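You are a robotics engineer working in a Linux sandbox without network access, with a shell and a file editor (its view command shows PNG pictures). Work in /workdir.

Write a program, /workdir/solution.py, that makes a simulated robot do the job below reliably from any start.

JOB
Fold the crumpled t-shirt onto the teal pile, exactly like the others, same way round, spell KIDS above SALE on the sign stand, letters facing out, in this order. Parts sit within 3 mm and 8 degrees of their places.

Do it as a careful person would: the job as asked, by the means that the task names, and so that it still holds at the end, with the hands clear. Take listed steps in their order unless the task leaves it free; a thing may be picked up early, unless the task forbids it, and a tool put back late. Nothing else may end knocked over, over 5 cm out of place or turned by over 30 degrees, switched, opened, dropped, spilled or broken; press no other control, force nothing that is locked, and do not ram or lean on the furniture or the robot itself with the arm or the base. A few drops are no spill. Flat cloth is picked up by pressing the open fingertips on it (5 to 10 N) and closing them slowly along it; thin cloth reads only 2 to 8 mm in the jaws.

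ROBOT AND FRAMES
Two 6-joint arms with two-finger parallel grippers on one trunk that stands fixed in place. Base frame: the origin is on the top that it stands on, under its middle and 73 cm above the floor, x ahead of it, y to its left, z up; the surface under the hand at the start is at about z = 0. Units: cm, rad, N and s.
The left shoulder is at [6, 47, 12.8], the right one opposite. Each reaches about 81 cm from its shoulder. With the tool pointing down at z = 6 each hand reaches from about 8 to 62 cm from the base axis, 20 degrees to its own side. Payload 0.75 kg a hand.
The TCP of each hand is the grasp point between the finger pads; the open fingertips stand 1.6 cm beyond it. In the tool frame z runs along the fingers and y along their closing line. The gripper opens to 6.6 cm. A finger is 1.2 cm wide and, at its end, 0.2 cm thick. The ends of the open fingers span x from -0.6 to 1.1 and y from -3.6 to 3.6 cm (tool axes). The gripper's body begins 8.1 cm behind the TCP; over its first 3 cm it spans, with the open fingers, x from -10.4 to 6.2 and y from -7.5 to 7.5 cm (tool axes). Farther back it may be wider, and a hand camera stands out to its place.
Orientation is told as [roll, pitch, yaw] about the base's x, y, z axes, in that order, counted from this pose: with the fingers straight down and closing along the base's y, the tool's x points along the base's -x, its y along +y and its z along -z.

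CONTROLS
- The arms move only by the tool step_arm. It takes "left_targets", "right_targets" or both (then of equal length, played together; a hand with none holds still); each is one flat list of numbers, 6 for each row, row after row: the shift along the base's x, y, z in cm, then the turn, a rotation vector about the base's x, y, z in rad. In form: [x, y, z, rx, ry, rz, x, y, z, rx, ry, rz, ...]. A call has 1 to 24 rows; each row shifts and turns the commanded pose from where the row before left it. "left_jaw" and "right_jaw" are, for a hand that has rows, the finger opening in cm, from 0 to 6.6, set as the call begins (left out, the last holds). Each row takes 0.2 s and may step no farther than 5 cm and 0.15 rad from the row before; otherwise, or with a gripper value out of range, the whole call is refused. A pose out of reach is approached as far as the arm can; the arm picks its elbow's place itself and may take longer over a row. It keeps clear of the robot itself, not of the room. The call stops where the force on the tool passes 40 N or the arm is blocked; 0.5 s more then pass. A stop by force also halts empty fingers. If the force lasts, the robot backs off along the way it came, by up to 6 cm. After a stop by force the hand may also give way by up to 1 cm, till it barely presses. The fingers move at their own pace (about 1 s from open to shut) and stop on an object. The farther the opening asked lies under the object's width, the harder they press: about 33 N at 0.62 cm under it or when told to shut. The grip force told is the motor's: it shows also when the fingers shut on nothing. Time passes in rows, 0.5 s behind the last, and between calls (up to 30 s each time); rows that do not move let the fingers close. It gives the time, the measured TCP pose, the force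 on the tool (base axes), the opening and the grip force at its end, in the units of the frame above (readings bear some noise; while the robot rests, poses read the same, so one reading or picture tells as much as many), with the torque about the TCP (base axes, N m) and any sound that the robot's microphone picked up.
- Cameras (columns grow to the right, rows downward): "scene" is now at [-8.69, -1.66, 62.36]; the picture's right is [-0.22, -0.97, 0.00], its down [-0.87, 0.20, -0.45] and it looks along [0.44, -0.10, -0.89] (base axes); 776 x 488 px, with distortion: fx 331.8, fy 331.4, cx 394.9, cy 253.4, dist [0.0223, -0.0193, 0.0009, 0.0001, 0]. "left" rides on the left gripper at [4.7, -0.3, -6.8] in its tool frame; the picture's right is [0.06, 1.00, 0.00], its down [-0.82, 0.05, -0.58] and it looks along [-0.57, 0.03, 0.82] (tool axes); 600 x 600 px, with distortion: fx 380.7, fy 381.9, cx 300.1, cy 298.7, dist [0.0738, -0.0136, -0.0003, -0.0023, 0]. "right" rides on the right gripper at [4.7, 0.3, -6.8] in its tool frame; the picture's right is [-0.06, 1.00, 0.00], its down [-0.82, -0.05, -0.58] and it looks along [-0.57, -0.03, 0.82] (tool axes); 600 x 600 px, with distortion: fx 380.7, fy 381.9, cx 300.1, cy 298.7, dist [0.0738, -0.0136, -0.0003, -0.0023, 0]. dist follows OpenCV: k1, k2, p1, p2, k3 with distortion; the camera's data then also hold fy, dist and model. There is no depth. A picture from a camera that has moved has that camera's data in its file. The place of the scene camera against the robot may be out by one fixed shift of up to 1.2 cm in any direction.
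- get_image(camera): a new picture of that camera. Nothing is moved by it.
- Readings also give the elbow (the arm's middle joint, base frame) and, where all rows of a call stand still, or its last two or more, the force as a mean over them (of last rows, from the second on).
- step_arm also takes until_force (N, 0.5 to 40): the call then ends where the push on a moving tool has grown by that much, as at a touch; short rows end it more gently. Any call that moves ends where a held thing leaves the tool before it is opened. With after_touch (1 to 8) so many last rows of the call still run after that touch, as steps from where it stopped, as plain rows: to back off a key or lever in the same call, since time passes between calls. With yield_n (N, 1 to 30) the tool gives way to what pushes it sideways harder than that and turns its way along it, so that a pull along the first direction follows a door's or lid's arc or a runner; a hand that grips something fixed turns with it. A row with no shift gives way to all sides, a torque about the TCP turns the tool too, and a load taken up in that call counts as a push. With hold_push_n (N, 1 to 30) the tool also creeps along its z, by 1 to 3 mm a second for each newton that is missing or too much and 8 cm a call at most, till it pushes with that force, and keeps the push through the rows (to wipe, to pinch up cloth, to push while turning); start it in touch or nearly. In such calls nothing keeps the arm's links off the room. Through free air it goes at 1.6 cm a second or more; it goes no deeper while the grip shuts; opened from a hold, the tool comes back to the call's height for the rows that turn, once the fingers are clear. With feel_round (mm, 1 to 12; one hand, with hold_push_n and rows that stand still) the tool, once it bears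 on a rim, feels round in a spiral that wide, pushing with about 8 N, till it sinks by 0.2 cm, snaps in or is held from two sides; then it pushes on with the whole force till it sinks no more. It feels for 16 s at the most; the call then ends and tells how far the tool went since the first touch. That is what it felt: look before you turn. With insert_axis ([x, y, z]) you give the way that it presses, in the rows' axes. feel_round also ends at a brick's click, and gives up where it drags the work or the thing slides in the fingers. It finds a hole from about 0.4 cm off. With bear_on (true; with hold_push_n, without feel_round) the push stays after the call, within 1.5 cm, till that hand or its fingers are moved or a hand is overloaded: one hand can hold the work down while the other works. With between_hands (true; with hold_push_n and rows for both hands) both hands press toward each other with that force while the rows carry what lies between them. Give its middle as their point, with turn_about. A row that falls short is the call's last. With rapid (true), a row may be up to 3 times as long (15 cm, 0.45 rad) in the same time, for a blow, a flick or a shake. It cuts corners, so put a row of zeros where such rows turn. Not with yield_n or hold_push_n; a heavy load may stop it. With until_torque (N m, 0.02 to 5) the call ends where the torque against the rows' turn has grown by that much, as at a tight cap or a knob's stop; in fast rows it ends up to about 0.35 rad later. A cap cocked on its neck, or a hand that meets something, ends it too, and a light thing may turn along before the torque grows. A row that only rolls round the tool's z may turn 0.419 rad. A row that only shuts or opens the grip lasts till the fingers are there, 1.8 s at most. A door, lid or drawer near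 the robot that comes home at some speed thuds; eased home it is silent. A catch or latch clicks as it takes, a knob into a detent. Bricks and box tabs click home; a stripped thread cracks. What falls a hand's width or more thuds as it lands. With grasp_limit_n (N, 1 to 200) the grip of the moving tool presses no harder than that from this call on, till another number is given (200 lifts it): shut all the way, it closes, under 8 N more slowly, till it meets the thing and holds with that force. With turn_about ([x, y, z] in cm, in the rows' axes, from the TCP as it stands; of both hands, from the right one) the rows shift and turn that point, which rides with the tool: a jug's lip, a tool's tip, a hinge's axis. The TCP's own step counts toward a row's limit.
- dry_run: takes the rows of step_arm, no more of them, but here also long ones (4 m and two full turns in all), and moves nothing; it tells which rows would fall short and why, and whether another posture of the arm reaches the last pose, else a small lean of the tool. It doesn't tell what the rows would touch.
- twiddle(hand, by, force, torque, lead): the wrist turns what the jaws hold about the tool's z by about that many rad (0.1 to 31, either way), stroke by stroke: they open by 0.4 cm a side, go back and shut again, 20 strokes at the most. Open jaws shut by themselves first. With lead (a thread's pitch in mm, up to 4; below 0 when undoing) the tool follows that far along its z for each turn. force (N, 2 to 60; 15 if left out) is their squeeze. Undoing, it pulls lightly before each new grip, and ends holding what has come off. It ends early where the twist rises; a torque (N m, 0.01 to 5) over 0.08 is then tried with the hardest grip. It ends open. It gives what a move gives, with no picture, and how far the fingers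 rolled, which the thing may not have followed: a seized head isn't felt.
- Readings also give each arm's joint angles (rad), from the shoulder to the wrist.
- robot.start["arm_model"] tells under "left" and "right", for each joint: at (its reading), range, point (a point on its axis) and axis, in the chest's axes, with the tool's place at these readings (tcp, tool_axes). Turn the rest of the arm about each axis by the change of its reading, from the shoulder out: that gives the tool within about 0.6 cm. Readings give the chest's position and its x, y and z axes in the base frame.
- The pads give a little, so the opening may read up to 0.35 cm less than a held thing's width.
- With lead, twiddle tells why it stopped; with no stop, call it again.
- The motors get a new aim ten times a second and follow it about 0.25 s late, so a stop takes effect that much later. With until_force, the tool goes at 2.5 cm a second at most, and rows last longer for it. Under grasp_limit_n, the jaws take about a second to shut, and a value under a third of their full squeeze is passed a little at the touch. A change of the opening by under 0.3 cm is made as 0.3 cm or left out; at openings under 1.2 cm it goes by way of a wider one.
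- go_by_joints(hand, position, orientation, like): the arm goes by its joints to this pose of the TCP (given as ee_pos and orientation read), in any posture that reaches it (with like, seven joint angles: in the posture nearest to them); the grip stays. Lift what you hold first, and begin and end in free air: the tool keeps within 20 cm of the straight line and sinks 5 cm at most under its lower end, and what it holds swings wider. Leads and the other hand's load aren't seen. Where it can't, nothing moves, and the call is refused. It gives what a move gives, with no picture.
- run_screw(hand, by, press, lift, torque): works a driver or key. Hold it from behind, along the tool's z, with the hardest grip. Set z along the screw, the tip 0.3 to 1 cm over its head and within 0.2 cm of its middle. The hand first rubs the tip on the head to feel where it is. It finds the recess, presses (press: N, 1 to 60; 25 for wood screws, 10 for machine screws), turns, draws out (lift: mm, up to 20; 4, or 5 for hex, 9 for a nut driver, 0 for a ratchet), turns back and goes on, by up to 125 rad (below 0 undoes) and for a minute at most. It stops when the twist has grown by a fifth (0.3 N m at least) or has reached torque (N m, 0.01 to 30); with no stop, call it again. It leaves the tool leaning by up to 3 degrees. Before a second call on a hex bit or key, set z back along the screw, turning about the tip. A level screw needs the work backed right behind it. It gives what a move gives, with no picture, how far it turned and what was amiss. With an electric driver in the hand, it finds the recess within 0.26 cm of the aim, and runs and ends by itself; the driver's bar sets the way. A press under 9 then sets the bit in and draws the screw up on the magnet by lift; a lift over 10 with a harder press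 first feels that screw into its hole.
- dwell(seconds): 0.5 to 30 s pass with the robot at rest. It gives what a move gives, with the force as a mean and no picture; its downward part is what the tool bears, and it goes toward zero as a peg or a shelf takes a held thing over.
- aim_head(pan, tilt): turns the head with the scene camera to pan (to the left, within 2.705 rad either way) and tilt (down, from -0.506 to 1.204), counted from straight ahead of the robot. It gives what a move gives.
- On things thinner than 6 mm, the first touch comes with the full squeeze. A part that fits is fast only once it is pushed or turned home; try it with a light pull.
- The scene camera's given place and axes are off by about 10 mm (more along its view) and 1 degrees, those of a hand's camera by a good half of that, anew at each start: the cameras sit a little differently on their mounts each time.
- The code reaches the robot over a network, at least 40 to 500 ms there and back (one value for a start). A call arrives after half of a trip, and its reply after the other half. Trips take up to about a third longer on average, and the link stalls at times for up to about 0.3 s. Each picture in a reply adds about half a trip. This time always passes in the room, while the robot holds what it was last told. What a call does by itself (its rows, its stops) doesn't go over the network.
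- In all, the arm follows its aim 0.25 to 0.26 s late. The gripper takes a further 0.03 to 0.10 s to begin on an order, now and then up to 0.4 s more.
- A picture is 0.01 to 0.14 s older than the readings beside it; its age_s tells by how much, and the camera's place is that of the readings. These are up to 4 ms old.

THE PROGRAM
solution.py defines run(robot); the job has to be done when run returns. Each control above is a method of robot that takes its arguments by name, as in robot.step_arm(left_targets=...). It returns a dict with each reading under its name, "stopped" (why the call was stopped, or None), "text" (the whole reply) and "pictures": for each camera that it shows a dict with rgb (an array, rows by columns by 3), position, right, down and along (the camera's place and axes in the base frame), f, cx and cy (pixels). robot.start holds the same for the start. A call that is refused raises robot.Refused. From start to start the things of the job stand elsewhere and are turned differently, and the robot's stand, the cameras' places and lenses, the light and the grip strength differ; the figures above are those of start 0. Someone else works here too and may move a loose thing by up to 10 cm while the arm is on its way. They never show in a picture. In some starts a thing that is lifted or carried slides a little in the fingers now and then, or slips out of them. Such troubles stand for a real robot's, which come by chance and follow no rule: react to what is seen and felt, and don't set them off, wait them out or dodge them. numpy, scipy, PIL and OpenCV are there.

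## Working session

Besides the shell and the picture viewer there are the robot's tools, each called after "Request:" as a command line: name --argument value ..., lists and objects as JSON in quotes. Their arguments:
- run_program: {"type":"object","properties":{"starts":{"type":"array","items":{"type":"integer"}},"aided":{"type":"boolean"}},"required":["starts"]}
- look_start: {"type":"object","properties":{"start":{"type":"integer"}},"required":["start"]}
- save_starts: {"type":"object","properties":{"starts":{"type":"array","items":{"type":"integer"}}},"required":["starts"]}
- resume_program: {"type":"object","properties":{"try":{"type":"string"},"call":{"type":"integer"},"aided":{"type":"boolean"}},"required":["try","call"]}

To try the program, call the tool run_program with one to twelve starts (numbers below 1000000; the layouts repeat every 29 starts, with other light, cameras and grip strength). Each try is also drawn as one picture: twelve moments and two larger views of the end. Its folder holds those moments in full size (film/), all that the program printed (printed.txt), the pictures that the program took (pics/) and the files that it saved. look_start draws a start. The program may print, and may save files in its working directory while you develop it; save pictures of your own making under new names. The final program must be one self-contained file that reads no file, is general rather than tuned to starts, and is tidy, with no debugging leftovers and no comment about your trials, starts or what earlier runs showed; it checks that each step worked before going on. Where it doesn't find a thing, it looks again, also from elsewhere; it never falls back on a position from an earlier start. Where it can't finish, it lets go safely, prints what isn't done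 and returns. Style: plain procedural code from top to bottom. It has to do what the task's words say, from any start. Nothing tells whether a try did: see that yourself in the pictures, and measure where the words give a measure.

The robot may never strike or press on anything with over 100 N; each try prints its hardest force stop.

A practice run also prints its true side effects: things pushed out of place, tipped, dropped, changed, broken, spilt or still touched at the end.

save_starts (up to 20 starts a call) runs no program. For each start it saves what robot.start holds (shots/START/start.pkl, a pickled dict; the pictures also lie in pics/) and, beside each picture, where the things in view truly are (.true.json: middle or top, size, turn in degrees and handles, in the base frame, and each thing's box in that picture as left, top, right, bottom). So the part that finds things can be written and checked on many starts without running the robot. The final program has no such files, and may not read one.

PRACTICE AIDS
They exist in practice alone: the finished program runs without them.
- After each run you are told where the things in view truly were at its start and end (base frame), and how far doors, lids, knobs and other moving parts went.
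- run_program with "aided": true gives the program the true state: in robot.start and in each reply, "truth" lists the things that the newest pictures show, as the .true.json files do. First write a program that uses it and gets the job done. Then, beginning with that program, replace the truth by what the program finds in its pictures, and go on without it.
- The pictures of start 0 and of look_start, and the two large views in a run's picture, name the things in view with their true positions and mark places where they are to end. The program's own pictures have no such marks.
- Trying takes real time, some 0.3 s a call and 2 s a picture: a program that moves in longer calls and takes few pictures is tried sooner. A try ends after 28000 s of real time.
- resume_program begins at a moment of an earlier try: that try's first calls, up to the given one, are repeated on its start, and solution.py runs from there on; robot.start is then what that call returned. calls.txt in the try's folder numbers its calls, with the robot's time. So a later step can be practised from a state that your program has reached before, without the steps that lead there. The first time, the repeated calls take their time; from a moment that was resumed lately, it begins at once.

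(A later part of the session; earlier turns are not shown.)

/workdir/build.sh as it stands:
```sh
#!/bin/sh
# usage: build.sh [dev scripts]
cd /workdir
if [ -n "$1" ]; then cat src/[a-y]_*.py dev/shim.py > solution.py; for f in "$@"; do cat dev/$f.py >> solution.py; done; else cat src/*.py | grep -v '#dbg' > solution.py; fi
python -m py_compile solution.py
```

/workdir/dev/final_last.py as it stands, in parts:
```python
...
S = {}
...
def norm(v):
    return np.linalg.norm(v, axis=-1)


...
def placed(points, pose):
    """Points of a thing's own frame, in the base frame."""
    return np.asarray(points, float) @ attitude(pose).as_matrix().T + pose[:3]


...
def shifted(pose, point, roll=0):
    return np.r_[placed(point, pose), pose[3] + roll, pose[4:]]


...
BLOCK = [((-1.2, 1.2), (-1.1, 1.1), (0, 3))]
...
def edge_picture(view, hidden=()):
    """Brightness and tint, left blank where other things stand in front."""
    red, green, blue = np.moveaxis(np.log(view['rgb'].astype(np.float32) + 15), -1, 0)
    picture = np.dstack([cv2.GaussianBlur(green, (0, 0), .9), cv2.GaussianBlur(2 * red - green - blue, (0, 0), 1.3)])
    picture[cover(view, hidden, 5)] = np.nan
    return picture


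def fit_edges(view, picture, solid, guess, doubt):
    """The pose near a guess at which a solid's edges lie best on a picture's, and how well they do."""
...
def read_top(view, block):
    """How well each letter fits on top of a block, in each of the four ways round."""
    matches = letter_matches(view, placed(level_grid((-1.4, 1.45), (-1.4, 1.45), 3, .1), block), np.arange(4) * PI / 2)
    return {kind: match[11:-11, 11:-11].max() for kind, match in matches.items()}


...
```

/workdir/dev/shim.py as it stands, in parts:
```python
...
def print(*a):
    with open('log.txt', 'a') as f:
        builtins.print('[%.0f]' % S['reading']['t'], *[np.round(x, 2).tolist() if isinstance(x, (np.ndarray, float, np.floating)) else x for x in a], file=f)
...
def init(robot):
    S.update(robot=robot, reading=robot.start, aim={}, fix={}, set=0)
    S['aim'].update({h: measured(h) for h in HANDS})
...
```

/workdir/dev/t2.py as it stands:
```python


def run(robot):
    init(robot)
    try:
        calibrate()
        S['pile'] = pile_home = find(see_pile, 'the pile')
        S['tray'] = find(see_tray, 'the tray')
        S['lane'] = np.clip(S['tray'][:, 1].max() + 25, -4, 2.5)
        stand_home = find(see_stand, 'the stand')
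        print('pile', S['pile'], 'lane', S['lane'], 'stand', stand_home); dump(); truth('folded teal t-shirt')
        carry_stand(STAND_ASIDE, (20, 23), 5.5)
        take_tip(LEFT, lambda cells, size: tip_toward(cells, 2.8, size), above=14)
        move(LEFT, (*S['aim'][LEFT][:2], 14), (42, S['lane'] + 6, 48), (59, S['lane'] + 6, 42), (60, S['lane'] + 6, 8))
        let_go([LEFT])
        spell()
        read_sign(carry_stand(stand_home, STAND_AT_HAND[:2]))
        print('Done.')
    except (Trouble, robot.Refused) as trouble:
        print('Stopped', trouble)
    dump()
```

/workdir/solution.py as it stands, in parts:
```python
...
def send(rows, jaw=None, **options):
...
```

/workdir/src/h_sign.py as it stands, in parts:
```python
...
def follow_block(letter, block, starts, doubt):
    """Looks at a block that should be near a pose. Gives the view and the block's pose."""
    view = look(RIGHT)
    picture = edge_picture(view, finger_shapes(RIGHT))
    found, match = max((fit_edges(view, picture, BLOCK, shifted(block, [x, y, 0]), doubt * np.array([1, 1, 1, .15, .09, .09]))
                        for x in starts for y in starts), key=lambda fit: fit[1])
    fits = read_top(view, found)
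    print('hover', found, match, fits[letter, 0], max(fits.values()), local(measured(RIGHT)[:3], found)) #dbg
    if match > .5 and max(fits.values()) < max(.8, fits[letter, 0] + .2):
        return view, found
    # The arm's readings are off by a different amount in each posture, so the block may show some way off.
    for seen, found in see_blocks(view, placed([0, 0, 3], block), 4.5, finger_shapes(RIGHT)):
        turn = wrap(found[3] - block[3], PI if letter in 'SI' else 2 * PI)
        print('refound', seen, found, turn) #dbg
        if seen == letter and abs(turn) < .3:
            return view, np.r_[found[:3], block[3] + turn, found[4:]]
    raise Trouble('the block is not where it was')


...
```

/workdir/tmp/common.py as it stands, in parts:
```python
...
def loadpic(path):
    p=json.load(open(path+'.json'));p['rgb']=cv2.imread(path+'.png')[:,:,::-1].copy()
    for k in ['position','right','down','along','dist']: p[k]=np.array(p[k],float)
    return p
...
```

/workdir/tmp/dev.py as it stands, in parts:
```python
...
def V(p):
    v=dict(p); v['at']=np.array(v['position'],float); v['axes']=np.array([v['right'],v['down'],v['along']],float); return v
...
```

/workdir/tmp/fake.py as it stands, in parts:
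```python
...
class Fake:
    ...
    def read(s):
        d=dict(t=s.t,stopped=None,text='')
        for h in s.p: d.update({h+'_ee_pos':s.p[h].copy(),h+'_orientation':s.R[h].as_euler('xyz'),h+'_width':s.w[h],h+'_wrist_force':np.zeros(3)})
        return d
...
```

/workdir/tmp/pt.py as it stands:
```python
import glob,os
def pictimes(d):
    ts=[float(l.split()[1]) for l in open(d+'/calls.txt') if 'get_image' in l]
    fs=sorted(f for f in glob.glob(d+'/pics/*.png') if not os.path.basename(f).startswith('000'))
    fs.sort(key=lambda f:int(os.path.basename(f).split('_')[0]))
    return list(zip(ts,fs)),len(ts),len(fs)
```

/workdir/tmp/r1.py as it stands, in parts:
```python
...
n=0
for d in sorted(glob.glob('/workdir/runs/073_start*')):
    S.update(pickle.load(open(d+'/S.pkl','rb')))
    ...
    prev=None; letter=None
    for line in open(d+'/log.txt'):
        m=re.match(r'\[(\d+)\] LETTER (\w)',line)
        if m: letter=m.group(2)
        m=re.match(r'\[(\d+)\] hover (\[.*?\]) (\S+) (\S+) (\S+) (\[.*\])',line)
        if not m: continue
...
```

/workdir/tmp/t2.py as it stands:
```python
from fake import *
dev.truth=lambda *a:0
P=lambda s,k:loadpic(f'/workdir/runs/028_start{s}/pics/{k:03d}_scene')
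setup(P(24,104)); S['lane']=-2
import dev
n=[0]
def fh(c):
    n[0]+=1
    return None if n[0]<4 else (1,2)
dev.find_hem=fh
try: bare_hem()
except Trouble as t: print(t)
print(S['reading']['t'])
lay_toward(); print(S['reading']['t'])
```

```bash
cd /workdir; cp src/h_sign.py dev/h_sign_073.py; python - <<'E'
p='src/h_sign.py'; s=open(p).read()
old="""    found, match = max((fit_edges(view, picture, BLOCK, shifted(block, [x, y, 0]), doubt * np.array([1, 1, 1, .15, .09, .09]))
                        for x in starts for y in starts), key=lambda fit: fit[1])
"""
new="""    doubt = doubt * np.array([1, 1, 1, .15, .09, .09])
    found, match = max((fit_edges(view, picture, BLOCK, shifted(block, [x, y, 0]), doubt) for x in starts for y in starts), key=lambda fit: fit[1])
    # A block that is nearer than thought shows in the same place, only larger.
    ray = view['at'] - placed([0, 0, 3], block)
    for nearer in (2.4, 1.2):
        other, other_match = fit_edges(view, picture, BLOCK, block + np.r_[nearer * ray / norm(ray), 0, 0, 0], doubt)
        if other_match > match + .08 and read_top(view, other)[letter, 0] > .7:
            print('nearer', found, match) #dbg
            found, match = other, other_match
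"""
assert old in s; open(p,'w').write(s.replace(old,new))
E
cd tmp; cat > r2.py <<'E'
from rp import *
import re, json
n=ch=0
for d in sorted(glob.glob('/workdir/runs/073_start*')):
    S.update(pickle.load(open(d+'/S.pkl','rb')))
    P=[p for p in pictimes(d)[0] if 'right' in p[1]]
    prev=None
    for line in open(d+'/log.txt'):
        m=re.match(r'\[(\d+)\] LETTER (\w)',line)
        if m: letter=m.group(2); prev=None
        if 'grip right' in line or 'not' in line: prev=None
        m=re.match(r'\[(\d+)\] hover (\[.*?\]) (\S+) (\S+) (\S+) (\[.*\])',line)
        if not m: continue
        t=int(m.group(1)); b=np.array(json.loads(m.group(2))); mt,rd,mx=map(float,m.group(3,4,5)); n+=1
        g0=b if prev is None else prev
        v=V(loadpic(min(P,key=lambda p:abs(p[0]-t))[1][:-4])); pic_=edge_picture(v)
        ray=v['at']-placed([0,0,3],g0); m0=fit_edges(v,pic_,BLOCK,b,.4*np.array([1,1,1,.15,.09,.09]))[1]; m0=max(m0,mt)
        for dd in (2.4,1.2):
            g,mm=fit_edges(v,pic_,BLOCK,g0+np.r_[dd*ray/norm(ray),0,0,0],.4*np.array([1,1,1,.15,.09,.09]))
            if mm>m0+.08 and read_top(v,g)[letter,0]>.7:
                ch+=1; print(d[-3:],t,letter,round(mt,2),round(rd,2),'->',round(mm,2),round(read_top(v,g)[letter,0],2),(g-b)[:3].round(2)); break
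        prev=b
print(n,ch)
E
timeout 80 python r2.py; grep -n "follow_block(" ../src/*.py; sed -n '/^def seat_block/,/^def spell/p' ../src/h_sign.py
```

```text
328 157 I 0.71 0.82 -> 0.86 0.82 [ 0.24 -0.77  0.86]
328 180 D 0.4 0.23 -> 0.8 0.81 [ 0.15 -0.38  1.59]
328 205 D 0.54 0.33 -> 0.86 0.78 [ 0.08 -0.79  1.71]
328 207 D 0.83 0.77 -> 0.94 0.77 [ 0.02 -0.81  0.88]
328 228 S 0.54 0.5 -> 0.82 0.82 [ 0.33 -0.77  1.86]
328 255 S 0.55 0.46 -> 0.85 0.76 [ 0.31 -0.8   1.89]
328 259 S 0.43 0.06 -> 0.81 0.83 [ 0.45 -0.39  2.08]
328 284 S 0.58 0.51 -> 0.84 0.77 [ 0.34 -1.04  1.91]
328 287 S 0.49 0.25 -> 0.6 0.78 [ 0.22 -1.09  2.41]
328 313 S 0.62 0.69 -> 0.8 0.75 [ 0.23 -0.85  1.1 ]
328 356 S 0.41 0.05 -> 0.81 0.9 [ 0.15 -0.27  1.93]
328 393 S 0.44 0.05 -> 0.86 0.89 [ 0.17 -0.3   2.05]
328 446 L 0.63 0.41 -> 0.87 0.93 [ 0.09 -0.9   1.98]
258 13
../src/h_sign.py:39:def follow_block(letter, block, starts, doubt):
../src/h_sign.py:70:    view, block = follow_block(letter, block, (-1.3, 0, 1.3), .5)
../src/h_sign.py:83:        _, block = follow_block(letter, block, (0,), .4)
../src/h_sign.py:164:        view, block = follow_block(letter, set_block(held), (0,), .3)
def seat_block(letter, held):
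    """Sets a block, and takes it up again while it does not sit flat in its pocket."""
    for _ in range(3):
        view, block = follow_block(letter, set_block(held), (0,), .3)
        off = off_pocket(view, block, .3)
        if (abs(off) < [.25, .2, .22, .08, .07, .07]).all():
            return
        held = grip_block(letter, block)
    raise Trouble('the block does not sit in its pocket')


def put_block_aside():
    """Stands a block that the hand still holds on the table, between the stand and the tray."""
    if 1.7 < width(RIGHT) < 2.6:
        rise([RIGHT], 13, step=2.5)
        move(RIGHT, (20, -20, 13), (20, -20, 5))
        move(RIGHT, (20, -20, 2.8), step=.8)
        hold([RIGHT], 1, 4)
    rise([RIGHT], 16, step=2.5)


def survey_stand():
    """Has the stand brought within the right hand's reach, and finds it with that hand's camera."""
    park([RIGHT])
    stand = carry_stand(STAND_AT_HAND, (26, 6))
    S['stand'] = over_stand(RIGHT, stand, wrist_roll(stand)[3])
    S['blocks'] = dict(see_blocks(look(RIGHT), placed(POCKETS[S['set']] + [0, 0, 3], S['stand']), 2))


def spell():
```

```bash
cd /workdir; python - <<'E'
s=open('dev/t2.py').read()
s=s.replace("def run(robot):\n    init(robot)\n","_send2 = send\ndef send(rows, jaw=None, **options):\n    if time.monotonic() - S['began'] > 960:\n        raise Late\n    return _send2(rows, jaw, **options)\n\n\ndef run(robot):\n    S['began'] = time.monotonic()\n    init(robot)\n")
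s=s.replace("except (Trouble, robot.Refused) as trouble:","except (Trouble, robot.Refused, Late) as trouble:").replace("print('Stopped', trouble)","print('Stopped', repr(trouble))")
open('dev/t9.py','w').write(s)
E
./build.sh; cp solution.py dev/final_074.py; ./build.sh t9; tail -32 solution.py
```

```text
    S['aim'].update({h: measured(h) for h in HANDS})
def dump(name='S.pkl'):
    pickle.dump({k: v for k, v in S.items() if k not in ('robot', 'reading', 'aim')}, open(name, 'wb'))


_send2 = send
def send(rows, jaw=None, **options):
    if time.monotonic() - S['began'] > 960:
        raise Late
    return _send2(rows, jaw, **options)


def run(robot):
    S['began'] = time.monotonic()
    init(robot)
    try:
        calibrate()
        S['pile'] = pile_home = find(see_pile, 'the pile')
        S['tray'] = find(see_tray, 'the tray')
        S['lane'] = np.clip(S['tray'][:, 1].max() + 25, -4, 2.5)
        stand_home = find(see_stand, 'the stand')
        print('pile', S['pile'], 'lane', S['lane'], 'stand', stand_home); dump(); truth('folded teal t-shirt')
        carry_stand(STAND_ASIDE, (20, 23), 5.5)
        take_tip(LEFT, lambda cells, size: tip_toward(cells, 2.8, size), above=14)
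        move(LEFT, (*S['aim'][LEFT][:2], 14), (42, S['lane'] + 6, 48), (59, S['lane'] + 6, 42), (60, S['lane'] + 6, 8))
        let_go([LEFT])
        spell()
        read_sign(carry_stand(stand_home, STAND_AT_HAND[:2]))
        print('Done.')
    except (Trouble, robot.Refused, Late) as trouble:
        print('Stopped', repr(trouble))
    dump()
```

Request:
run_program --starts '[328,357,307,320]'

```text
start 328: the program ran to its end; ended at 462 s after 389 calls; force stops 0; side effects: none; picture: runs/074_start328/film.png
truly, at the start (base frame, cm): teal t-shirt middle [30.2, -3.1, 3.0], its own corners (two of the hem, then the upper outer ends) [[31.0, -10.2, 0.2], [30.4, -4.7, 0.1], [40.4, 0.5, 0.1], [22.7, -9.1, 0.1]], the middle of its top edge [32.9, 5.6, 0.4], 20% lying open; sign stand middle [32.6, 25.3, 2.7], turned -70.0 degrees; letter block middle [39.9, -35.4, 2.0], turned -87.0 degrees; letter block middle [33.1, -40.6, 2.0], turned -87.0 degrees; letter block middle [39.9, -45.8, 2.0], turned -99.0 degrees; letter block middle [33.1, -30.2, 2.0], turned -83.0 degrees; letter block middle [25.6, -36.3, 1.5], turned 43.0 degrees; letter block middle [39.9, -40.6, 2.0], turned -83.0 degrees; letter block middle [33.1, -35.4, 2.0], turned -99.0 degrees; letter block middle [39.9, -30.2, 2.0], turned -99.0 degrees; folded teal t-shirt middle [32.3, 46.3, 3.1], turned -89.0 degrees; folded teal t-shirt middle [32.5, 45.9, 1.0], turned -90.0 degrees; letter tray middle [36.5, -38.0, 0.6], turned -90.0 degrees; sorting tub middle [58.8, 40.8, 3.0], turned -84.0 degrees; orange shorts middle [56.7, -42.9, 3.6], its own corners (two of the hem, then the upper outer ends) [[61.5, -46.9, 0.5], [59.5, -35.9, 0.5], [61.8, -34.2, 3.0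], [65.8, -47.2, 0.9]], the middle of its top edge [57.5, -34.4, 4.9], 19% lying open; sorting tub middle [56.5, -42.0, 3.0], turned -90.0 degrees
truly, at the end (base frame, cm): teal t-shirt middle [52.3, -0.7, 2.6], its own corners (two of the hem, then the upper outer ends) [[54.1, -6.5, 0.1], [52.4, -5.6, 1.1], [62.2, 0.4, 0.1], [42.0, 3.1, 0.1]], the middle of its top edge [56.7, 6.5, 0.5], 24% lying open; sign stand middle [33.7, 25.1, 2.7], turned -72.0 degrees; letter block middle [37.7, 21.3, 6.1], turned -72.0 degrees; letter block middle [30.4, 25.7, 2.3], turned -73.0 degrees; letter block middle [31.4, 22.7, 2.3], turned -72.0 degrees; letter block middle [32.4, 19.6, 2.3], turned -73.0 degrees; letter block middle [34.8, 30.5, 6.1], turned -72.0 degrees; letter block middle [35.8, 27.4, 6.1], turned -72.0 degrees; letter block middle [36.7, 24.4, 6.1], turned -72.0 degrees; letter block middle [29.5, 28.9, 2.3], turned -72.0 degrees; folded teal t-shirt middle [32.3, 46.3, 3.1], turned -89.0 degrees; folded teal t-shirt middle [32.5, 45.9, 1.0], turned -90.0 degrees; letter tray middle [36.5, -38.0, 0.6], turned -90.0 degrees; orange shorts middle [56.7, -42.9, 3.6], its own corners (two of the hem, then the upper outer ends) [[61.5, -46.9, 0.5], [59.5, -35.9, 0.5], [61.8, -34.2, 3.0], [65.8, -47.2, 0.9]], the middle of its top edge [57.5, -34.4, 4.9], 19% lying open; sorting tub middle [56.5, -42.0, 3.0], turned -90.0 degrees

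start 357: the program ran to its end; ended at 513 s after 334 calls; force stops 0; side effects: none; picture: runs/074_start357/film.png
truly, at the start (base frame, cm): teal t-shirt middle [30.2, -3.1, 3.0], its own corners (two of the hem, then the upper outer ends) [[31.0, -10.2, 0.2], [30.4, -4.7, 0.1], [40.4, 0.5, 0.1], [22.7, -9.1, 0.1]], the middle of its top edge [32.9, 5.6, 0.4], 20% lying open; sign stand middle [32.6, 25.3, 2.7], turned -70.0 degrees; letter block middle [39.9, -35.4, 2.0], turned -87.0 degrees; letter block middle [33.1, -40.6, 2.0], turned -87.0 degrees; letter block middle [39.9, -45.8, 2.0], turned -99.0 degrees; letter block middle [33.1, -30.2, 2.0], turned -83.0 degrees; letter block middle [25.6, -36.3, 1.5], turned 43.0 degrees; letter block middle [39.9, -40.6, 2.0], turned -83.0 degrees; letter block middle [33.1, -35.4, 2.0], turned -99.0 degrees; letter block middle [39.9, -30.2, 2.0], turned -99.0 degrees; letter tray middle [36.5, -38.0, 0.6], turned -90.0 degrees; orange shorts middle [56.7, -42.9, 3.6], its own corners (two of the hem, then the upper outer ends) [[61.5, -46.9, 0.5], [59.5, -35.9, 0.5], [61.8, -34.2, 3.0], [65.8, -47.2, 0.9]], the middle of its top edge [57.5, -34.4, 4.9], 19% lying open; sorting tub middle [56.5, -42.0, 3.0], turned -90.0 degrees
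truly, at the end (base frame, cm): teal t-shirt middle [53.1, -0.4, 2.8], its own corners (two of the hem, then the upper outer ends) [[53.9, -8.6, 0.2], [54.6, -5.9, 0.4], [61.7, 1.4, 0.1], [42.8, 2.2, 0.1]], the middle of its top edge [52.6, 5.6, 0.3], 23% lying open; sign stand middle [33.1, 24.8, 2.7], turned -71.0 degrees; letter block middle [37.3, 21.1, 6.1], turned -71.0 degrees; letter block middle [30.0, 25.4, 2.3], turned -72.0 degrees; letter block middle [31.0, 22.3, 2.3], turned -71.0 degrees; letter block middle [32.0, 19.3, 2.3], turned -72.0 degrees; letter block middle [34.2, 30.2, 6.1], turned -71.0 degrees; letter block middle [35.2, 27.2, 6.1], turned -71.0 degrees; letter block middle [36.3, 24.1, 6.1], turned -71.0 degrees; letter block middle [28.9, 28.4, 2.3], turned -71.0 degrees; folded teal t-shirt middle [32.3, 46.3, 3.1], turned -89.0 degrees; folded teal t-shirt middle [32.5, 45.9, 1.0], turned -90.0 degrees; letter tray middle [36.5, -38.0, 0.6], turned -90.0 degrees; orange shorts middle [56.7, -42.9, 3.6], its own corners (two of the hem, then the upper outer ends) [[61.5, -46.9, 0.5], [59.5, -35.9, 0.5], [61.8, -34.2, 3.0], [65.8, -47.2, 0.9]], the middle of its top edge [57.5, -34.4, 4.9], 19% lying open; sorting tub middle [56.5, -42.0, 3.0], turned -90.0 degrees

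start 307: the program ran to its end; ended at 403 s after 290 calls; force stops 0; side effects: none; picture: runs/074_start307/film.png
truly, at the start (base frame, cm): teal t-shirt middle [30.2, 1.9, 3.0], its own corners (two of the hem, then the upper outer ends) [[31.0, -5.2, 0.2], [30.4, 0.3, 0.1], [40.4, 5.5, 0.1], [22.7, -4.1, 0.1]], the middle of its top edge [32.9, 10.6, 0.4], 20% lying open; sign stand middle [37.5, 31.5, 2.7], turned -90.0 degrees; letter block middle [39.9, -30.4, 2.0], turned -87.0 degrees; letter block middle [35.7, -34.1, 2.0], turned 2.0 degrees; letter block middle [39.9, -40.8, 2.0], turned -99.0 degrees; letter block middle [33.1, -25.2, 2.0], turned -83.0 degrees; letter block middle [33.1, -40.8, 2.0], turned -83.0 degrees; letter block middle [39.9, -35.6, 2.0], turned -83.0 degrees; letter block middle [33.1, -30.4, 2.0], turned -99.0 degrees; letter block middle [39.9, -25.2, 2.0], turned -99.0 degrees; letter tray middle [36.5, -33.0, 0.6], turned -90.0 degrees; orange shorts middle [56.7, -37.9, 3.6], its own corners (two of the hem, then the upper outer ends) [[61.5, -41.9, 0.5], [59.5, -30.9, 0.5], [61.8, -29.2, 3.0], [65.8, -42.2, 0.9]], the middle of its top edge [57.5, -29.4, 4.9], 19% lying open; sorting tub middle [56.5, -37.0, 3.0], turned -90.0 degrees
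truly, at the end (base frame, cm): teal t-shirt middle [59.0, 5.1, 3.4], its own corners (two of the hem, then the upper outer ends) [[63.7, -1.8, 0.2], [61.3, 0.9, 2.1], [64.0, 10.0, 0.1], [50.2, 9.2, 0.1]], the middle of its top edge [57.2, 8.0, 1.1], 17% lying open; sign stand middle [38.2, 31.8, 2.7], turned -93.0 degrees; letter block middle [35.7, 36.7, 2.3], turned -93.0 degrees; letter block middle [35.5, 33.5, 2.3], turned -93.0 degrees; letter block middle [35.3, 30.3, 2.3], turned -93.0 degrees; letter block middle [35.1, 27.2, 2.3], turned -94.0 degrees; letter block middle [41.3, 36.4, 6.1], turned -93.0 degrees; letter block middle [41.1, 33.2, 6.1], turned -93.0 degrees; letter block middle [40.9, 30.0, 6.1], turned -93.0 degrees; letter block middle [40.7, 26.8, 6.1], turned -94.0 degrees; folded teal t-shirt middle [32.3, 51.3, 3.1], turned -89.0 degrees; folded teal t-shirt middle [32.5, 50.9, 1.0], turned -90.0 degrees; letter tray middle [36.5, -33.0, 0.6], turned -90.0 degrees; orange shorts middle [56.7, -37.9, 3.6], its own corners (two of the hem, then the upper outer ends) [[61.5, -41.9, 0.5], [59.5, -30.9, 0.5], [61.8, -29.2, 3.0], [65.8, -42.2, 0.9]], the middle of its top edge [57.5, -29.4, 4.9], 19% lying open

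start 320: the program ran to its end; ended at 718 s after 575 calls; force stops 4, the hardest at 40 N; side effects: pressed on bench bar with the arm or base; picture: runs/074_start320/film.png
truly, at the start (base frame, cm): teal t-shirt middle [30.2, -3.1, 3.0], its own corners (two of the hem, then the upper outer ends) [[31.0, -10.2, 0.2], [30.4, -4.7, 0.1], [40.4, 0.5, 0.1], [22.7, -9.1, 0.1]], the middle of its top edge [32.9, 5.6, 0.4], 20% lying open; sign stand middle [37.5, 26.5, 2.7], turned -90.0 degrees; letter block middle [37.1, -35.7, 2.0], turned -10.0 degrees; letter block middle [33.1, -40.6, 2.0], turned -87.0 degrees; letter block middle [39.9, -45.8, 2.0], turned -99.0 degrees; letter block middle [33.1, -30.2, 2.0], turned -83.0 degrees; letter block middle [25.1, -45.0, 1.5], turned -104.0 degrees; letter block middle [41.1, -34.5, 2.0], turned 168.0 degrees; letter block middle [33.1, -35.4, 2.0], turned -99.0 degrees; letter block middle [39.9, -30.2, 2.0], turned -99.0 degrees; letter tray middle [36.5, -38.0, 0.6], turned -90.0 degrees; orange shorts middle [56.7, -42.9, 3.6], its own corners (two of the hem, then the upper outer ends) [[61.5, -46.9, 0.5], [59.5, -35.9, 0.5], [61.8, -34.2, 3.0], [65.8, -47.2, 0.9]], the middle of its top edge [57.5, -34.4, 4.9], 19% lying open; sorting tub middle [56.5, -42.0, 3.0], turned -90.0 degrees
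truly, at the end (base frame, cm): teal t-shirt middle [55.4, 3.8, 3.0], its own corners (two of the hem, then the upper outer ends) [[57.3, -6.0, 0.2], [56.9, -2.5, 1.6], [63.4, 5.6, 0.1], [44.5, 3.9, 0.1]], the middle of its top edge [55.5, 7.4, 0.1], 22% lying open; sign stand middle [8.4, 26.4, 2.7], turned -88.0 degrees; letter block middle [37.1, -35.7, 2.0], turned -10.0 degrees; letter block middle [33.1, -40.6, 2.0], turned -87.0 degrees; letter block middle [39.9, -45.8, 2.0], turned -99.0 degrees; letter block middle [33.1, -30.2, 2.0], turned -83.0 degrees; letter block middle [25.1, -45.0, 1.5], turned -104.0 degrees; letter block middle [41.1, -34.5, 2.0], turned 168.0 degrees; letter block middle [33.1, -35.4, 2.0], turned -99.0 degrees; letter block middle [39.9, -30.2, 2.0], turned -99.0 degrees; letter tray middle [36.5, -38.0, 0.6], turned -90.0 degrees; orange shorts middle [56.7, -42.9, 3.6], its own corners (two of the hem, then the upper outer ends) [[61.5, -46.9, 0.5], [59.5, -35.9, 0.5], [61.8, -34.2, 3.0], [65.8, -47.2, 0.9]], the middle of its top edge [57.5, -34.4, 4.9], 19% lying open; sorting tub middle [56.5, -42.0, 3.0], turned -90.0 degrees
  return np.nanmean(a, axis, out=out, keepdims=keepdims)
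```

```bash
cd /workdir; ./build.sh; cmp solution.py dev/final_074.py && echo final restored; for d in runs/074_start*; do echo $d; grep -vE "hover|aim|held|\] see|stand \[|grip " $d/log.txt | cut -c1-150 | tail -28; done
```

```text
final restored
runs/074_start307
[79] LETTER K
[128] refound K [33.02, -41.83, -0.1, 1.81, 0.02, -0.08] 0.0
[155] LETTER I
[160] ink 0.19 0.19
[183] LETTER D
[205] LETTER S
[216] ink 0.32 0.28
[237] LETTER S
[248] ink 0.22 0.23
[272] LETTER A
[281] refound A [36.66, -35.2, 0.39, 3.33, 0.04, -0.08] 0.02
[305] LETTER L
[312] refound L [40.1, -41.6, 0.09, 7.83, 0.02, -0.09] 0.02
[334] LETTER E
[402] read K 0.8999999761581421
[402] read I 0.9300000071525574
[402] read D 0.7400000095367432
[402] read S 0.6700000166893005
[402] read S 0.9300000071525574
[402] read A 0.9300000071525574
[402] read L 0.9599999785423279
[402] read E 0.9599999785423279
[402] Done.
runs/074_start320
[694] STOP  ['row 1 (row 1: joint 3, 5 at its end (1 is at the shoulder); short by 0'] [18.07, -1.07, 28.5, -1.56, -0.26, -0.09]
[695] STOP  ['row 1 (row 1: joint 3, 5 at its end (1 is at the shoulder); short by 0'] [18.07, -1.07, 28.5, -1.56, -0.26, -0.09]
[696] STOP  ['row 1 (row 1: joint 3, 5 at its end (1 is at the shoulder); short by 0'] [18.07, -1.07, 28.5, -1.56, -0.26, -0.09]
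[697] STOP  ['row 1 (row 1: joint 3, 5 at its end (1 is at the shoulder); short by 0'] [18.07, -1.07, 28.5, -1.56, -0.26, -0.09]
[698] STOP  ['row 1 (row 1: joint 3, 5 at its end (1 is at the shoulder); short by 0'] [18.07, -1.07, 28.5, -1.56, -0.26, -0.09]
[698] STOP  ['row 1 (row 1: joint 3, 5 at its end (1 is at the shoulder); short by 0'] [18.07, -1.07, 28.5, -1.56, -0.26, -0.09]
[699] STOP  ['row 1 (row 1: joint 3, 5 at its end (1 is at the shoulder); short by 4'] [18.07, -1.07, 28.5, -1.56, -0.26, -0.09]
[700] STOP  ['row 1 (row 1: joint 3, 5 at its end (1 is at the shoulder); short by 4'] [18.07, -1.07, 28.5, -1.56, -0.26, -0.09]
[701] STOP  ['row 1 (row 1: joint 3, 5 at its end (1 is at the shoulder); short by 4'] [18.07, -1.07, 28.5, -1.56, -0.26, -0.09]
[702] STOP  ['row 1 (row 1: joint 3, 5 at its end (1 is at the shoulder); short by 4'] [18.07, -1.07, 28.5, -1.56, -0.26, -0.09]
[702] STOP  ['row 1 (row 1: joint 3, 5 at its end (1 is at the shoulder); short by 4'] [18.07, -1.07, 28.5, -1.56, -0.26, -0.09]
[703] STOP  ['row 1 (row 1: joint 3, 5 at its end (1 is at the shoulder); short by 4'] [18.07, -1.07, 28.5, -1.56, -0.26, -0.09]
[703] the hand does not see the stand
[707] STOP  ['row 1 (row 1: joint 3, 5 at its end (1 is at the shoulder); short by 0'] [18.07, -1.07, 28.5, -1.56, -0.26, -0.09]
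[708] STOP  ['row 1 (row 1: joint 3, 5 at its end (1 is at the shoulder); short by 0'] [18.07, -1.07, 28.5, -1.56, -0.26, -0.09]
[708] STOP  ['row 1 (row 1: joint 3, 5 at its end (1 is at the shoulder); short by 0'] [18.07, -1.07, 28.5, -1.56, -0.26, -0.09]
[709] STOP  ['row 1 (row 1: joint 3, 5 at its end (1 is at the shoulder); short by 0'] [18.07, -1.07, 28.5, -1.56, -0.26, -0.09]
[710] STOP  ['row 1 (row 1: joint 3, 5 at its end (1 is at the shoulder); short by 0'] [18.07, -1.07, 28.5, -1.56, -0.26, -0.09]
[711] STOP  ['row 1 (row 1: joint 3, 5 at its end (1 is at the shoulder); short by 0'] [18.07, -1.07, 28.5, -1.56, -0.26, -0.09]
[712] STOP  ['row 1 (row 1: joint 3, 5 at its end (1 is at the shoulder); short by 2'] [18.07, -1.07, 28.5, -1.56, -0.26, -0.09]
[712] STOP  ['row 1 (row 1: joint 3, 5 at its end (1 is at the shoulder); short by 1'] [18.07, -1.07, 28.5, -1.56, -0.26, -0.09]
[713] STOP  ['row 1 (row 1: joint 3, 5 at its end (1 is at the shoulder); short by 1'] [18.07, -1.07, 28.5, -1.56, -0.26, -0.09]
[714] STOP  ['row 1 (row 1: joint 3, 5 at its end (1 is at the shoulder); short by 1'] [18.07, -1.07, 28.5, -1.56, -0.26, -0.09]
[715] STOP  ['row 1 (row 1: joint 3, 5 at its end (1 is at the shoulder); short by 1'] [18.07, -1.07, 28.5, -1.56, -0.26, -0.09]
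[716] STOP  ['row 1 (row 1: joint 3, 5 at its end (1 is at the shoulder); short by 1'] [18.07, -1.07, 28.5, -1.56, -0.26, -0.09]
[717] STOP  ['row 1 (row 1: joint 3, 5 at its end (1 is at the shoulder); short by 0'] [18.07, -1.07, 28.5, -1.56, -0.26, -0.09]
[718] STOP  ['row 1 (row 1: joint 3, 5 at its end (1 is at the shoulder); short by 0'] [18.07, -1.07, 28.5, -1.56, -0.26, -0.09]
[718] Stopped Late()
runs/074_start328
[70] STOP  ['row 1 (row 1: the arm is stretched; short by 0.5 cm and 0.122 rad)'] [53.27, 2.37, 42.99, -1.22, 0.79, -0.83]
[70] STOP  ['row 1 (row 1: the arm is stretched; short by 0.5 cm and 0.122 rad)'] [53.27, 2.37, 43.0, -1.22, 0.79, -0.83]
[77] LETTER K
[144] LETTER I
[151] ink 0.71 0.41
[154] nearer [39.07, -40.03, -0.73, 1.69, -0.08, -0.0] 0.56
[171] LETTER D
[197] LETTER S
[200] ink 0.73 0.44
[203] nearer [39.23, -35.14, 0.06, 1.6, -0.11, 0.0] 0.56
[220] LETTER S
[241] ink 0.75 0.43
[244] nearer [39.19, -30.8, -0.53, 1.44, -0.08, 0.01] 0.4
[263] LETTER A
[287] LETTER L
[294] nearer [39.24, -44.95, -0.87, 1.42, -0.08, 0.05] 0.62
[313] LETTER E
[319] nearer [32.27, -30.5, -0.41, 1.72, -0.1, -0.02] 0.5
[334] the hand does not see the stand
[462] read K 0.7900000214576721
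[462] read I 0.9200000166893005
[462] read D 0.949999988079071
[462] read S 0.8999999761581421
[462] read S 0.9399999976158142
[462] read A 0.9300000071525574
[462] read L 0.949999988079071
[462] read E 0.9100000262260437
[462] Done.
runs/074_start357
[92] STOP  ['row 1 (row 1: the arm is stretched; short by 0.5 cm and 0.14 rad)'] [53.03, 2.55, 43.47, -1.23, 0.79, -0.84]
[93] STOP  ['row 1 (row 1: the arm is stretched; short by 0.5 cm and 0.14 rad)'] [53.03, 2.55, 43.46, -1.23, 0.79, -0.84]
[94] STOP  ['row 1 (row 1: the arm is stretched; short by 0.4 cm and 0.14 rad)'] [53.04, 2.55, 43.45, -1.23, 0.79, -0.84]
[101] LETTER K
[193] LETTER I
[202] ink 0.49 0.4
[205] nearer [39.36, -40.12, 0.33, 1.69, -0.08, 0.03] 0.76
[230] LETTER D
[263] LETTER S
[268] ink 0.54 0.42
[270] nearer [39.29, -35.18, -0.8, 1.64, -0.07, 0.01] 0.56
[294] LETTER S
[321] ink 0.58 0.41
[324] nearer [39.52, -30.84, -0.24, 1.4, -0.07, 0.0] 0.47
[354] LETTER A
[390] LETTER L
[399] nearer [39.54, -45.03, 0.27, 1.42, -0.08, 0.04] 0.78
[428] LETTER E
[437] nearer [32.44, -30.43, -0.55, 1.73, -0.09, -0.01] 0.6
[512] read K 0.8700000047683716
[512] read I 0.9200000166893005
[512] read D 0.9599999785423279
[512] read S 0.9200000166893005
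[512] read S 0.9200000166893005
[512] read A 0.9300000071525574
[512] read L 0.9599999785423279
[512] read E 0.9200000166893005
[512] Done.
```

```bash
cd /workdir; head -60 runs/074_start320/log.txt | cut -c1-260; echo; head -14 runs/073_start320/log.txt | cut -c1-200; echo; head -40 runs/074_start320/stops.txt | cut -c1-260; sed -n 150,300p solution.py
```

```text
[19] pile [32.46, 46.43, 0.0, -0.04, 0.0, 0.0] lane -1.5 stand [38.22, 26.92, 0.0, 1.55, 0.0, 0.0]
[25] stand [37.14, 26.82, -0.26, 1.54, -0.03, 0.01] 0.86
[35] grip [37.48, 26.82, 0.01, 1.55, -0.03, 0.02] 0.83 3.56
[57] down left [23.59, -1.91, 2.61, -1.22, -0.02, -0.01] w 5.54 F [-1.5, 3.0, 6.4] aim [23.71, -1.91, 3.4]
[64] nip left [23.93, -1.88, 2.42, -1.22, -0.01, -0.01] w 0.43 F [-0.6, 1.8, 6.0] aim [23.93, -1.88, 1.92]
[68] STOP  ['row 19 (row 19: the arm is stretched; short by 0.3 cm and 0.105 rad)'] [53.17, 4.01, 44.09, -1.23, 0.79, -0.82]
[71] STOP  ['row 9 (row 9: the arm is stretched; short by 0.1 cm and 0.087 rad)'] [54.68, 4.79, 43.8, -1.21, 0.84, -0.79]
[73] STOP  ['row 9 (row 9: the arm is stretched; short by 0.1 cm and 0.105 rad)'] [55.01, 4.18, 42.1, -1.22, 0.81, -0.77]
[75] STOP  ['row 7 (row 7: the arm is stretched; short by 0.1 cm and 0.105 rad)'] [55.05, 4.23, 42.65, -1.22, 0.83, -0.78]
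[76] STOP  ['row 1 (row 1: the arm is stretched; short by 0.3 cm and 0.105 rad)'] [54.8, 4.6, 43.34, -1.21, 0.83, -0.78]
[79] STOP  ['row 7 (row 7: the arm is stretched; short by 0.1 cm and 0.087 rad)'] [54.95, 4.35, 42.76, -1.22, 0.82, -0.78]
[86] STOP stopped in row 15 (left hand): the arm was blocked (forearm on something outside); the commanded pose is now the measured one [] [45.42, 30.29, 42.82, -0.18, 0.27, -0.25]
[86] LETTER K
[92] STOP stopped in row 12 (left hand): the arm was blocked; the commanded pose is now the measured one [] [18.62, -0.44, 30.09, -1.56, -0.24, -0.12]
[92] stand [11.41, 24.51, 0.0, 1.57, 0.0, 0.0] 0.02
[92] the hand does not see the stand
[100] STOP stopped in row 12 (left hand): F at 40 N  [] [42.94, 27.13, 43.82, -0.12, 0.18, -0.41]
[106] STOP stopped in row 13 (left hand): the arm was blocked; the commanded pose is now the measured one [] [18.68, -0.61, 29.52, -1.55, -0.26, -0.12]
[106] stand [11.41, 24.46, 0.0, 1.57, 0.0, 0.0] 0.02
[106] the hand does not see the stand
[113] STOP stopped in row 12 (left hand): F at 40 N  [] [42.35, 26.62, 44.21, -0.13, 0.18, -0.41]
[119] STOP stopped in row 13 (left hand): the arm was blocked; the commanded pose is now the measured one [] [19.21, -0.8, 28.51, -1.55, -0.25, -0.1]
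[119] stand [11.4, 24.5, 0.0, 1.56, 0.0, 0.0] 0.02
[119] the hand does not see the stand
[126] STOP stopped in row 12 (left hand): the arm was blocked (forearm on something outside); the commanded pose is now the measured one [] [43.14, 27.35, 43.77, -0.11, 0.2, -0.39]
[132] STOP stopped in row 13 (left hand): the arm was blocked; the commanded pose is now the measured one [] [19.56, -0.36, 29.44, -1.55, -0.25, -0.12]
[132] stand [11.4, 24.48, 0.0, 1.57, 0.0, 0.0] 0.02
[132] the hand does not see the stand
[140] STOP stopped in row 12 (left hand): the arm was blocked (forearm on something outside); the commanded pose is now the measured one [] [43.37, 28.57, 44.17, -0.14, 0.22, -0.38]
[146] STOP stopped in row 13 (left hand): the arm was blocked; the commanded pose is now the measured one [] [19.96, -0.63, 28.37, -1.55, -0.25, -0.09]
[146] stand [11.37, 24.5, 0.0, 1.56, 0.0, 0.0] 0.02
[146] the hand does not see the stand
[154] STOP stopped in row 12 (left hand): the arm was blocked (forearm on something outside); the commanded pose is now the measured one [] [43.72, 27.88, 43.39, -0.1, 0.2, -0.37]
[160] STOP stopped in row 13 (left hand): the arm was blocked; the commanded pose is now the measured one [] [19.05, -0.41, 29.81, -1.55, -0.26, -0.12]
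[160] stand [11.38, 24.49, 0.0, 1.56, 0.0, 0.0] 0.02
[160] the hand does not see the stand
[167] STOP stopped in row 12 (left hand): the arm was blocked (forearm on something outside); the commanded pose is now the measured one [] [42.2, 26.1, 43.96, -0.14, 0.17, -0.42]
[173] STOP stopped in row 13 (left hand): the arm was blocked; the commanded pose is now the measured one [] [18.64, -0.75, 29.15, -1.55, -0.27, -0.11]
[173] stand [11.38, 24.47, 0.0, 1.56, 0.0, 0.0] 0.02
[173] the hand does not see the stand
[180] STOP stopped in row 12 (left hand): F at 40 N  [] [42.8, 26.98, 43.88, -0.13, 0.18, -0.41]
[180] the stand cannot be moved
[188] STOP stopped in row 13 (left hand): the arm was blocked; the commanded pose is now the measured one [] [18.92, -0.65, 29.28, -1.56, -0.26, -0.11]
[188] stand [11.38, 24.5, 0.0, 1.56, 0.0, 0.0] 0.02
[188] the hand does not see the stand
[195] STOP stopped in row 12 (left hand): F at 40 N  [] [41.69, 26.42, 44.77, -0.15, 0.19, -0.41]
[199] STOP stopped in row 2 (left hand): the arm was blocked (forearm on something outside); the commanded pose is now the measured one [] [41.68, 26.29, 44.6, -0.11, 0.18, -0.41]
[201] STOP stopped in row 1 (left hand): the arm was blocked (forearm on something outside); the commanded pose is now the measured one [] [41.72, 26.33, 44.59, -0.08, 0.19, -0.41]
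[201] stand [11.39, 29.28, 0.0, 1.57, 0.0, 0.0] 0.02
[201] the hand does not see the stand
[206] STOP stopped in row 1 (left hand): the arm was blocked (forearm on something outside); the commanded pose is now the measured one [] [41.71, 26.31, 44.59, -0.04, 0.19, -0.41]
[211] STOP stopped in row 3 (left hand): the arm was blocked (forearm on something outside); the commanded pose is now the measured one [] [41.57, 26.21, 44.64, 0.01, 0.18, -0.42]
[214] STOP stopped in row 2 (left hand): the arm was blocked (forearm on something outside); the commanded pose is now the measured one [] [41.52, 26.16, 44.65, 0.05, 0.18, -0.42]
[216] STOP stopped in row 3 (left hand): the arm was blocked (forearm on something outside); the commanded pose is now the measured one [] [41.66, 26.3, 44.6, 0.0, 0.18, -0.42]
[216] stand [11.42, 29.29, 0.0, 1.56, 0.0, 0.0] 0.02
[216] the hand does not see the stand
[221] STOP stopped in row 1 (left hand): the arm was blocked (forearm on something outside); the commanded pose is now the measured one [] [41.65, 26.29, 44.61, 0.02, 0.18, -0.42]
[225] STOP stopped in row 4 (left hand): the arm was blocked (forearm on something outside); the commanded pose is now the measured one [] [41.65, 26.29, 44.6, 0.09, 0.18, -0.42]
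[228] STOP stopped in row 1 (left hand): the arm was blocked (forearm on something outside); the commanded pose is now the measured one [] [41.65, 26.29, 44.61, 0.11, 0.18, -0.42]
[229] STOP stopped in row 1 (left hand): the arm was blocked (forearm on something outside); the commanded pose is now the measured one [] [41.66, 26.29, 44.6, 0.13, 0.18, -0.42]

[19] pile [32.51, 46.36, 0.0, -0.04, 0.0, 0.0] lane -1.5 stand [38.19, 26.92, 0.0, 1.55, 0.0, 0.0]
[25] stand [37.1, 26.91, -0.24, 1.54, -0.04, 0.01] 0.87
[35] grip [37.53, 26.84, 0.01, 1.55, -0.03, 0.02] 0.82 3.56
[57] down left [23.67, -1.73, 2.85, -1.22, -0.01, -0.01] w 5.54 F [-0.6, -1.8, 3.0] aim [23.71, -1.91, 3.4]
[60] nip left [23.76, -1.63, 2.58, -1.22, -0.02, -0.01] w 0.36 F [0.2, 1.6, 6.4] aim [23.76, -1.63, 2.08]
[64] STOP  ['row 19 (row 19: the arm is stretched; short by 0.3 cm and 0.087 rad)'] [53.35, 3.65, 42.67, -1.23, 0.77, -0.79]
[67] STOP  ['row 9 (row 9: the arm is stretched; short by 0.1 cm and 0.105 rad)'] [54.75, 4.57, 43.53, -1.22, 0.83, -0.8]
[69] STOP  ['row 9 (row 9: the arm is stretched; short by 0.1 cm and 0.105 rad)'] [54.69, 4.81, 43.8, -1.22, 0.84, -0.79]
[72] STOP  ['row 7 (row 7: the arm is stretched; short by 0.1 cm and 0.087 rad)'] [54.84, 4.71, 43.91, -1.21, 0.85, -0.79]
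[72] STOP  ['row 1 (row 1: the arm is stretched; short by 0.2 cm and 0.122 rad)'] [54.8, 4.76, 44.02, -1.21, 0.85, -0.79]
[74] STOP  ['row 1 (row 1: the arm is stretched; short by 0.2 cm and 0.122 rad)'] [55.35, 4.31, 42.15, -1.21, 0.83, -0.77]
[81] LETTER K
[86] stand [8.77, 27.46, -0.46, 1.56, -0.01, 0.03] 0.88
[96] grip [9.05, 27.26, -0.07, 1.57, 0.0, 0.04] 0.79 3.56

t: 99.8
left_ee_pos: [42.94, 27.13, 43.82]
left_orientation: [-0.398, -0.217, -0.073]
left_wrist_force: [6.2, -1.6, 8.9]
left_ft_torque: [-0.52, -0.69, 0.24]
left_width: 5.44
left_finger_force: 0.0
left_joint angles: [0.34, 0.459, 0.0, 0.143, 0.405, 2.185, 0.517]
left_elbow: [23.6, 40.8, 37.1]
right_ee_pos: [23.93, -44.19, 32.24]
right_orientation: [0.009, -0.002, -0.004]
right_wrist_force: [-0.4, -0.4, -0.7]
right_ft_torque: [-0.01, 0.0, 0.01]
right_width: 6.59
right_finger_force: 0.0
right_joint angles: [0.145, -0.529, 0.0, 1.742, 0.009, 1.927, 0.15]
right_elbow: [-3.89, -48.42, 41.71]
left joints allow a turn about the tool's z of: [3.491, -2.443]
the left forearm leant on something, up to 37 N
chest position: [0.01, 0.01, 12.81]
chest axes: [[1.0, 0.0, 0.0], [0.0, 1.0, 0.0], [0.0, 0.0, 1.0]]
head pan, tilt: [0.0, 0.948]
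hardest press of base, trunk or arm so far: 36 N
stops so far: 3, the hardest at 40 N
stopped in row 12 (left hand): the force on the tool passed its limit at 40 N (the readings are from after the stop); the commanded pose is now the measured one
t: 113.1
left_ee_pos: [42.35, 26.62, 44.21]
left_orientation: [-0.395, -0.23, -0.082]
left_wrist_force: [4.4, -1.3, 5.6]
left_ft_torque: [-0.4, -0.5, 0.18]
left_width: 5.44
left_finger_force: 0.1
left_joint angles: [0.361, 0.447, 0.0, 0.143, 0.391, 2.183, 0.518]
left_elbow: [23.2, 40.51, 37.31]
right_ee_pos: [23.93, -44.2, 32.24]
right_orientation: [0.009, -0.002, -0.004]
right_wrist_force: [-0.3, -0.5, 0.4]
right_ft_torque: [0.01, -0.01, -0.01]
right_width: 6.59
right_finger_force: 0.1


def plan(ways, step):
    """Cuts each hand's way into poses one row apart, the hands keeping in time."""
    tracks = {h: S['aim'][h][None] for h in ways}
    for goals in zip(*ways.values()):
        legs = {}
        for h, goal in zip(ways, goals):
            start = tracks[h][-1]
            end = reachable(h, np.r_[goal, [start[3], 0, 0][len(goal) - 3:]].astype(float))
            legs[h] = np.linspace(start, end, 2 + int(max(norm(end[:3] - start[:3]) / 4, norm(end[3:] - start[3:]) / .3)))
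        marks = np.linspace(0, 1, max(len(leg) for leg in legs.values()))
        for h, leg in legs.items():
            legs[h] = np.array([reachable(h, p) if 0 < m < 1 else p for m, p in zip(marks, np.linspace(leg[0], leg[-1], len(marks)))])
        effort = [np.maximum(norm(d[:, :3]) / step, (abs(d[:, 3]) ** 2 + norm(d[:, 4:]) ** 2) ** .5 / .135)
                  for d in (np.diff(leg, axis=0) for leg in legs.values())]
        clock = np.r_[0, np.cumsum(np.max(effort, 0) + 1e-6)]
        for count in range(int(np.ceil(clock[-1] - .001)) or 1, 400):
            ticks = np.linspace(0, clock[-1], count + 1)
            cut = {h: np.array([np.interp(ticks, clock, column) for column in leg.T]).T for h, leg in legs.items()}
            if all(norm(rows_of(c)[:, 3:]).max() < .149 for c in cut.values()):
                break
        tracks = {h: np.r_[tracks[h], cut[h][1:]] for h in ways}
    return tracks


def send(rows, jaw=None, **options):
    for h in rows:
        options[h + '_targets'] = [float(v) for v in np.ravel(rows[h])]
        if jaw is not None:
            options[h + '_jaw'] = jaw
    S['reading'] = S['robot'].step_arm(**options)
    return S['reading']


def follow(ways, step=4.5, jaw=None, detours=5, **options):
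    """Takes the hands through their poses. False where they were stopped or fell short."""
    tracks = plan(ways, step)
    last = len(next(iter(tracks.values()))) - 1
    for first in range(0, last, 24):
        reply = send({h: rows_of(tracks[h][first:first + 25]) for h in ways}, jaw, **options)
        short = re.search(r'as far as the arm can: row (\d+)', reply['text'])
        if reply['stopped'] or short:
            # The measured roll is counted from the aim's, which has to be within half a turn of it.
            S['aim'].update({h: tracks[h][min(first + 12, last)] for h in ways})
            S['aim'].update({h: measured(h) for h in ways})
            done = first + int(short[1]) if short else last
            if reply['stopped'] or done >= last or not detours:
                return False
            rest = {h: tracks[h][min(done + 2, last):] for h in ways}
            return follow(rest, 4.99, jaw, detours - 1, **options)
    S['aim'].update({h: tracks[h][-1] for h in ways})
    return True


def move(hand, *poses, **options):
    return follow({hand: poses}, **options)


def hold(hands, rows=1, jaw=None, **options):
    return send({h: np.zeros((rows, 6)) for h in hands}, jaw, **options)


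def settle(hands, within=.3, tries=2):
    """Makes up for the sag and the friction of the joints."""
    for _ in range(tries):
        miss = {h: np.clip(S['aim'][h][:3] - measured(h)[:3], -2.5, 2.5) for h in hands}
        if max(norm(m) for m in miss.values()) > within:
            send({h: np.r_[miss[h], 0, 0, 0] for h in hands})


def rise(hands, height, **options):
    return follow({h: [S['aim'][h] + [0, 0, max(0, height - S['aim'][h][2]), 0, 0, 0]] for h in hands}, **options)


def park(hands=HANDS):
    """Takes the hands out of the head camera's view of the table."""
    if min(S['aim'][h][2] for h in hands) < 15:
        rise(hands, 16)
    follow({h: [(24, 44 * SIDE[h], 32, 0)] for h in hands})


# ---------------------------------------------------------------- pictures

def look(camera):
    view = dict(S['robot'].get_image(camera=camera)['pictures'][camera])
    view['at'] = np.array(view['position'], float)
    view['axes'] = np.array([view['right'], view['down'], view['along']], float)
    return corrected(view, S['fix'].get(camera, np.zeros(6)))


def corrected(view, fix):
    """The view with its camera shifted and turned, both in the camera's own axes."""
    return dict(view, at=view['at'] + fix[:3] @ view['axes'], axes=Rot.from_rotvec(fix[3:]).as_matrix() @ view['axes'])


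def project(view, points):
    local = (np.asarray(points, float) - view['at']) @ view['axes'].T
    x, y = (local[..., i] / np.maximum(local[..., 2], .1) for i in (0, 1))
    k1, k2, p1, p2, _ = view.get('dist', np.zeros(5))
    r2 = np.minimum(x * x + y * y, 2.5)
    radial = 1 + k1 * r2 + k2 * r2 * r2
    u = x * radial + 2 * p1 * x * y + p2 * (r2 + 2 * x * x)
    v = y * radial + p1 * (r2 + 2 * y * y) + 2 * p2 * x * y
    return np.stack([view['f'] * u + view['cx'], view.get('fy', view['f']) * v + view['cy']], -1)


def level_grid(xs, ys, z, cell):
    x, y = np.meshgrid(np.arange(*xs, cell), np.arange(*ys, cell), indexing='ij')
    return np.stack([x, y, np.full_like(x, z)], -1)


def sample(view, grid, image=None):
    """What the picture shows at a grid of points."""
    pixels = project(view, grid).astype(np.float32)
    image = np.asarray(view['rgb'] if image is None else image, np.float32)
    return cv2.remap(image, pixels[..., 0], pixels[..., 1], cv2.INTER_LINEAR)


def tinted(view, grid=None):
    """Red, green and blue as shares of the table's own, in the picture or at a grid of points."""
    rgb = np.asarray(view['rgb'], np.float32) if grid is None else sample(view, grid)
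    return np.moveaxis(rgb / S['table'], -1, 0)


def blobs(mask, least=1):
    """The connected parts of a mask, the largest first."""
    count, labels, stats, _ = cv2.connectedComponentsWithStats(mask.astype(np.uint8))
    return [labels == i for i in 1 + np.argsort(-stats[1:, 4]) if stats[i, 4] >= least]


def solid_part(mask, gap):
    """A mask with its narrow gaps closed and its holes filled."""
    return binary_fill_holes(cv2.morphologyEx(np.uint8(mask), cv2.MORPH_CLOSE, np.ones((gap, gap))))


def corners(box):
    return np.array(list(itertools.product(*box)), float)


def cover(view, shapes, margin=0):
    """The part of the picture that some convex shapes take up, each given by its corners."""
    mask = np.zeros(view['rgb'].shape[:2], np.uint8)
    for shape in shapes:
        cv2.fillConvexPoly(mask, cv2.convexHull(project(view, shape).astype(np.int32)), 1)
    return cv2.dilate(mask, np.ones((2 * margin + 1,) * 2)) > 0


def finger_shapes(hand):
    gap = width(hand) / 2
    finger = np.r_[corners([(-.5, .5), (gap, gap + .2), (-1.6,)]), corners([(-2.5, 4), (gap, gap + 3), (4,)])]
```

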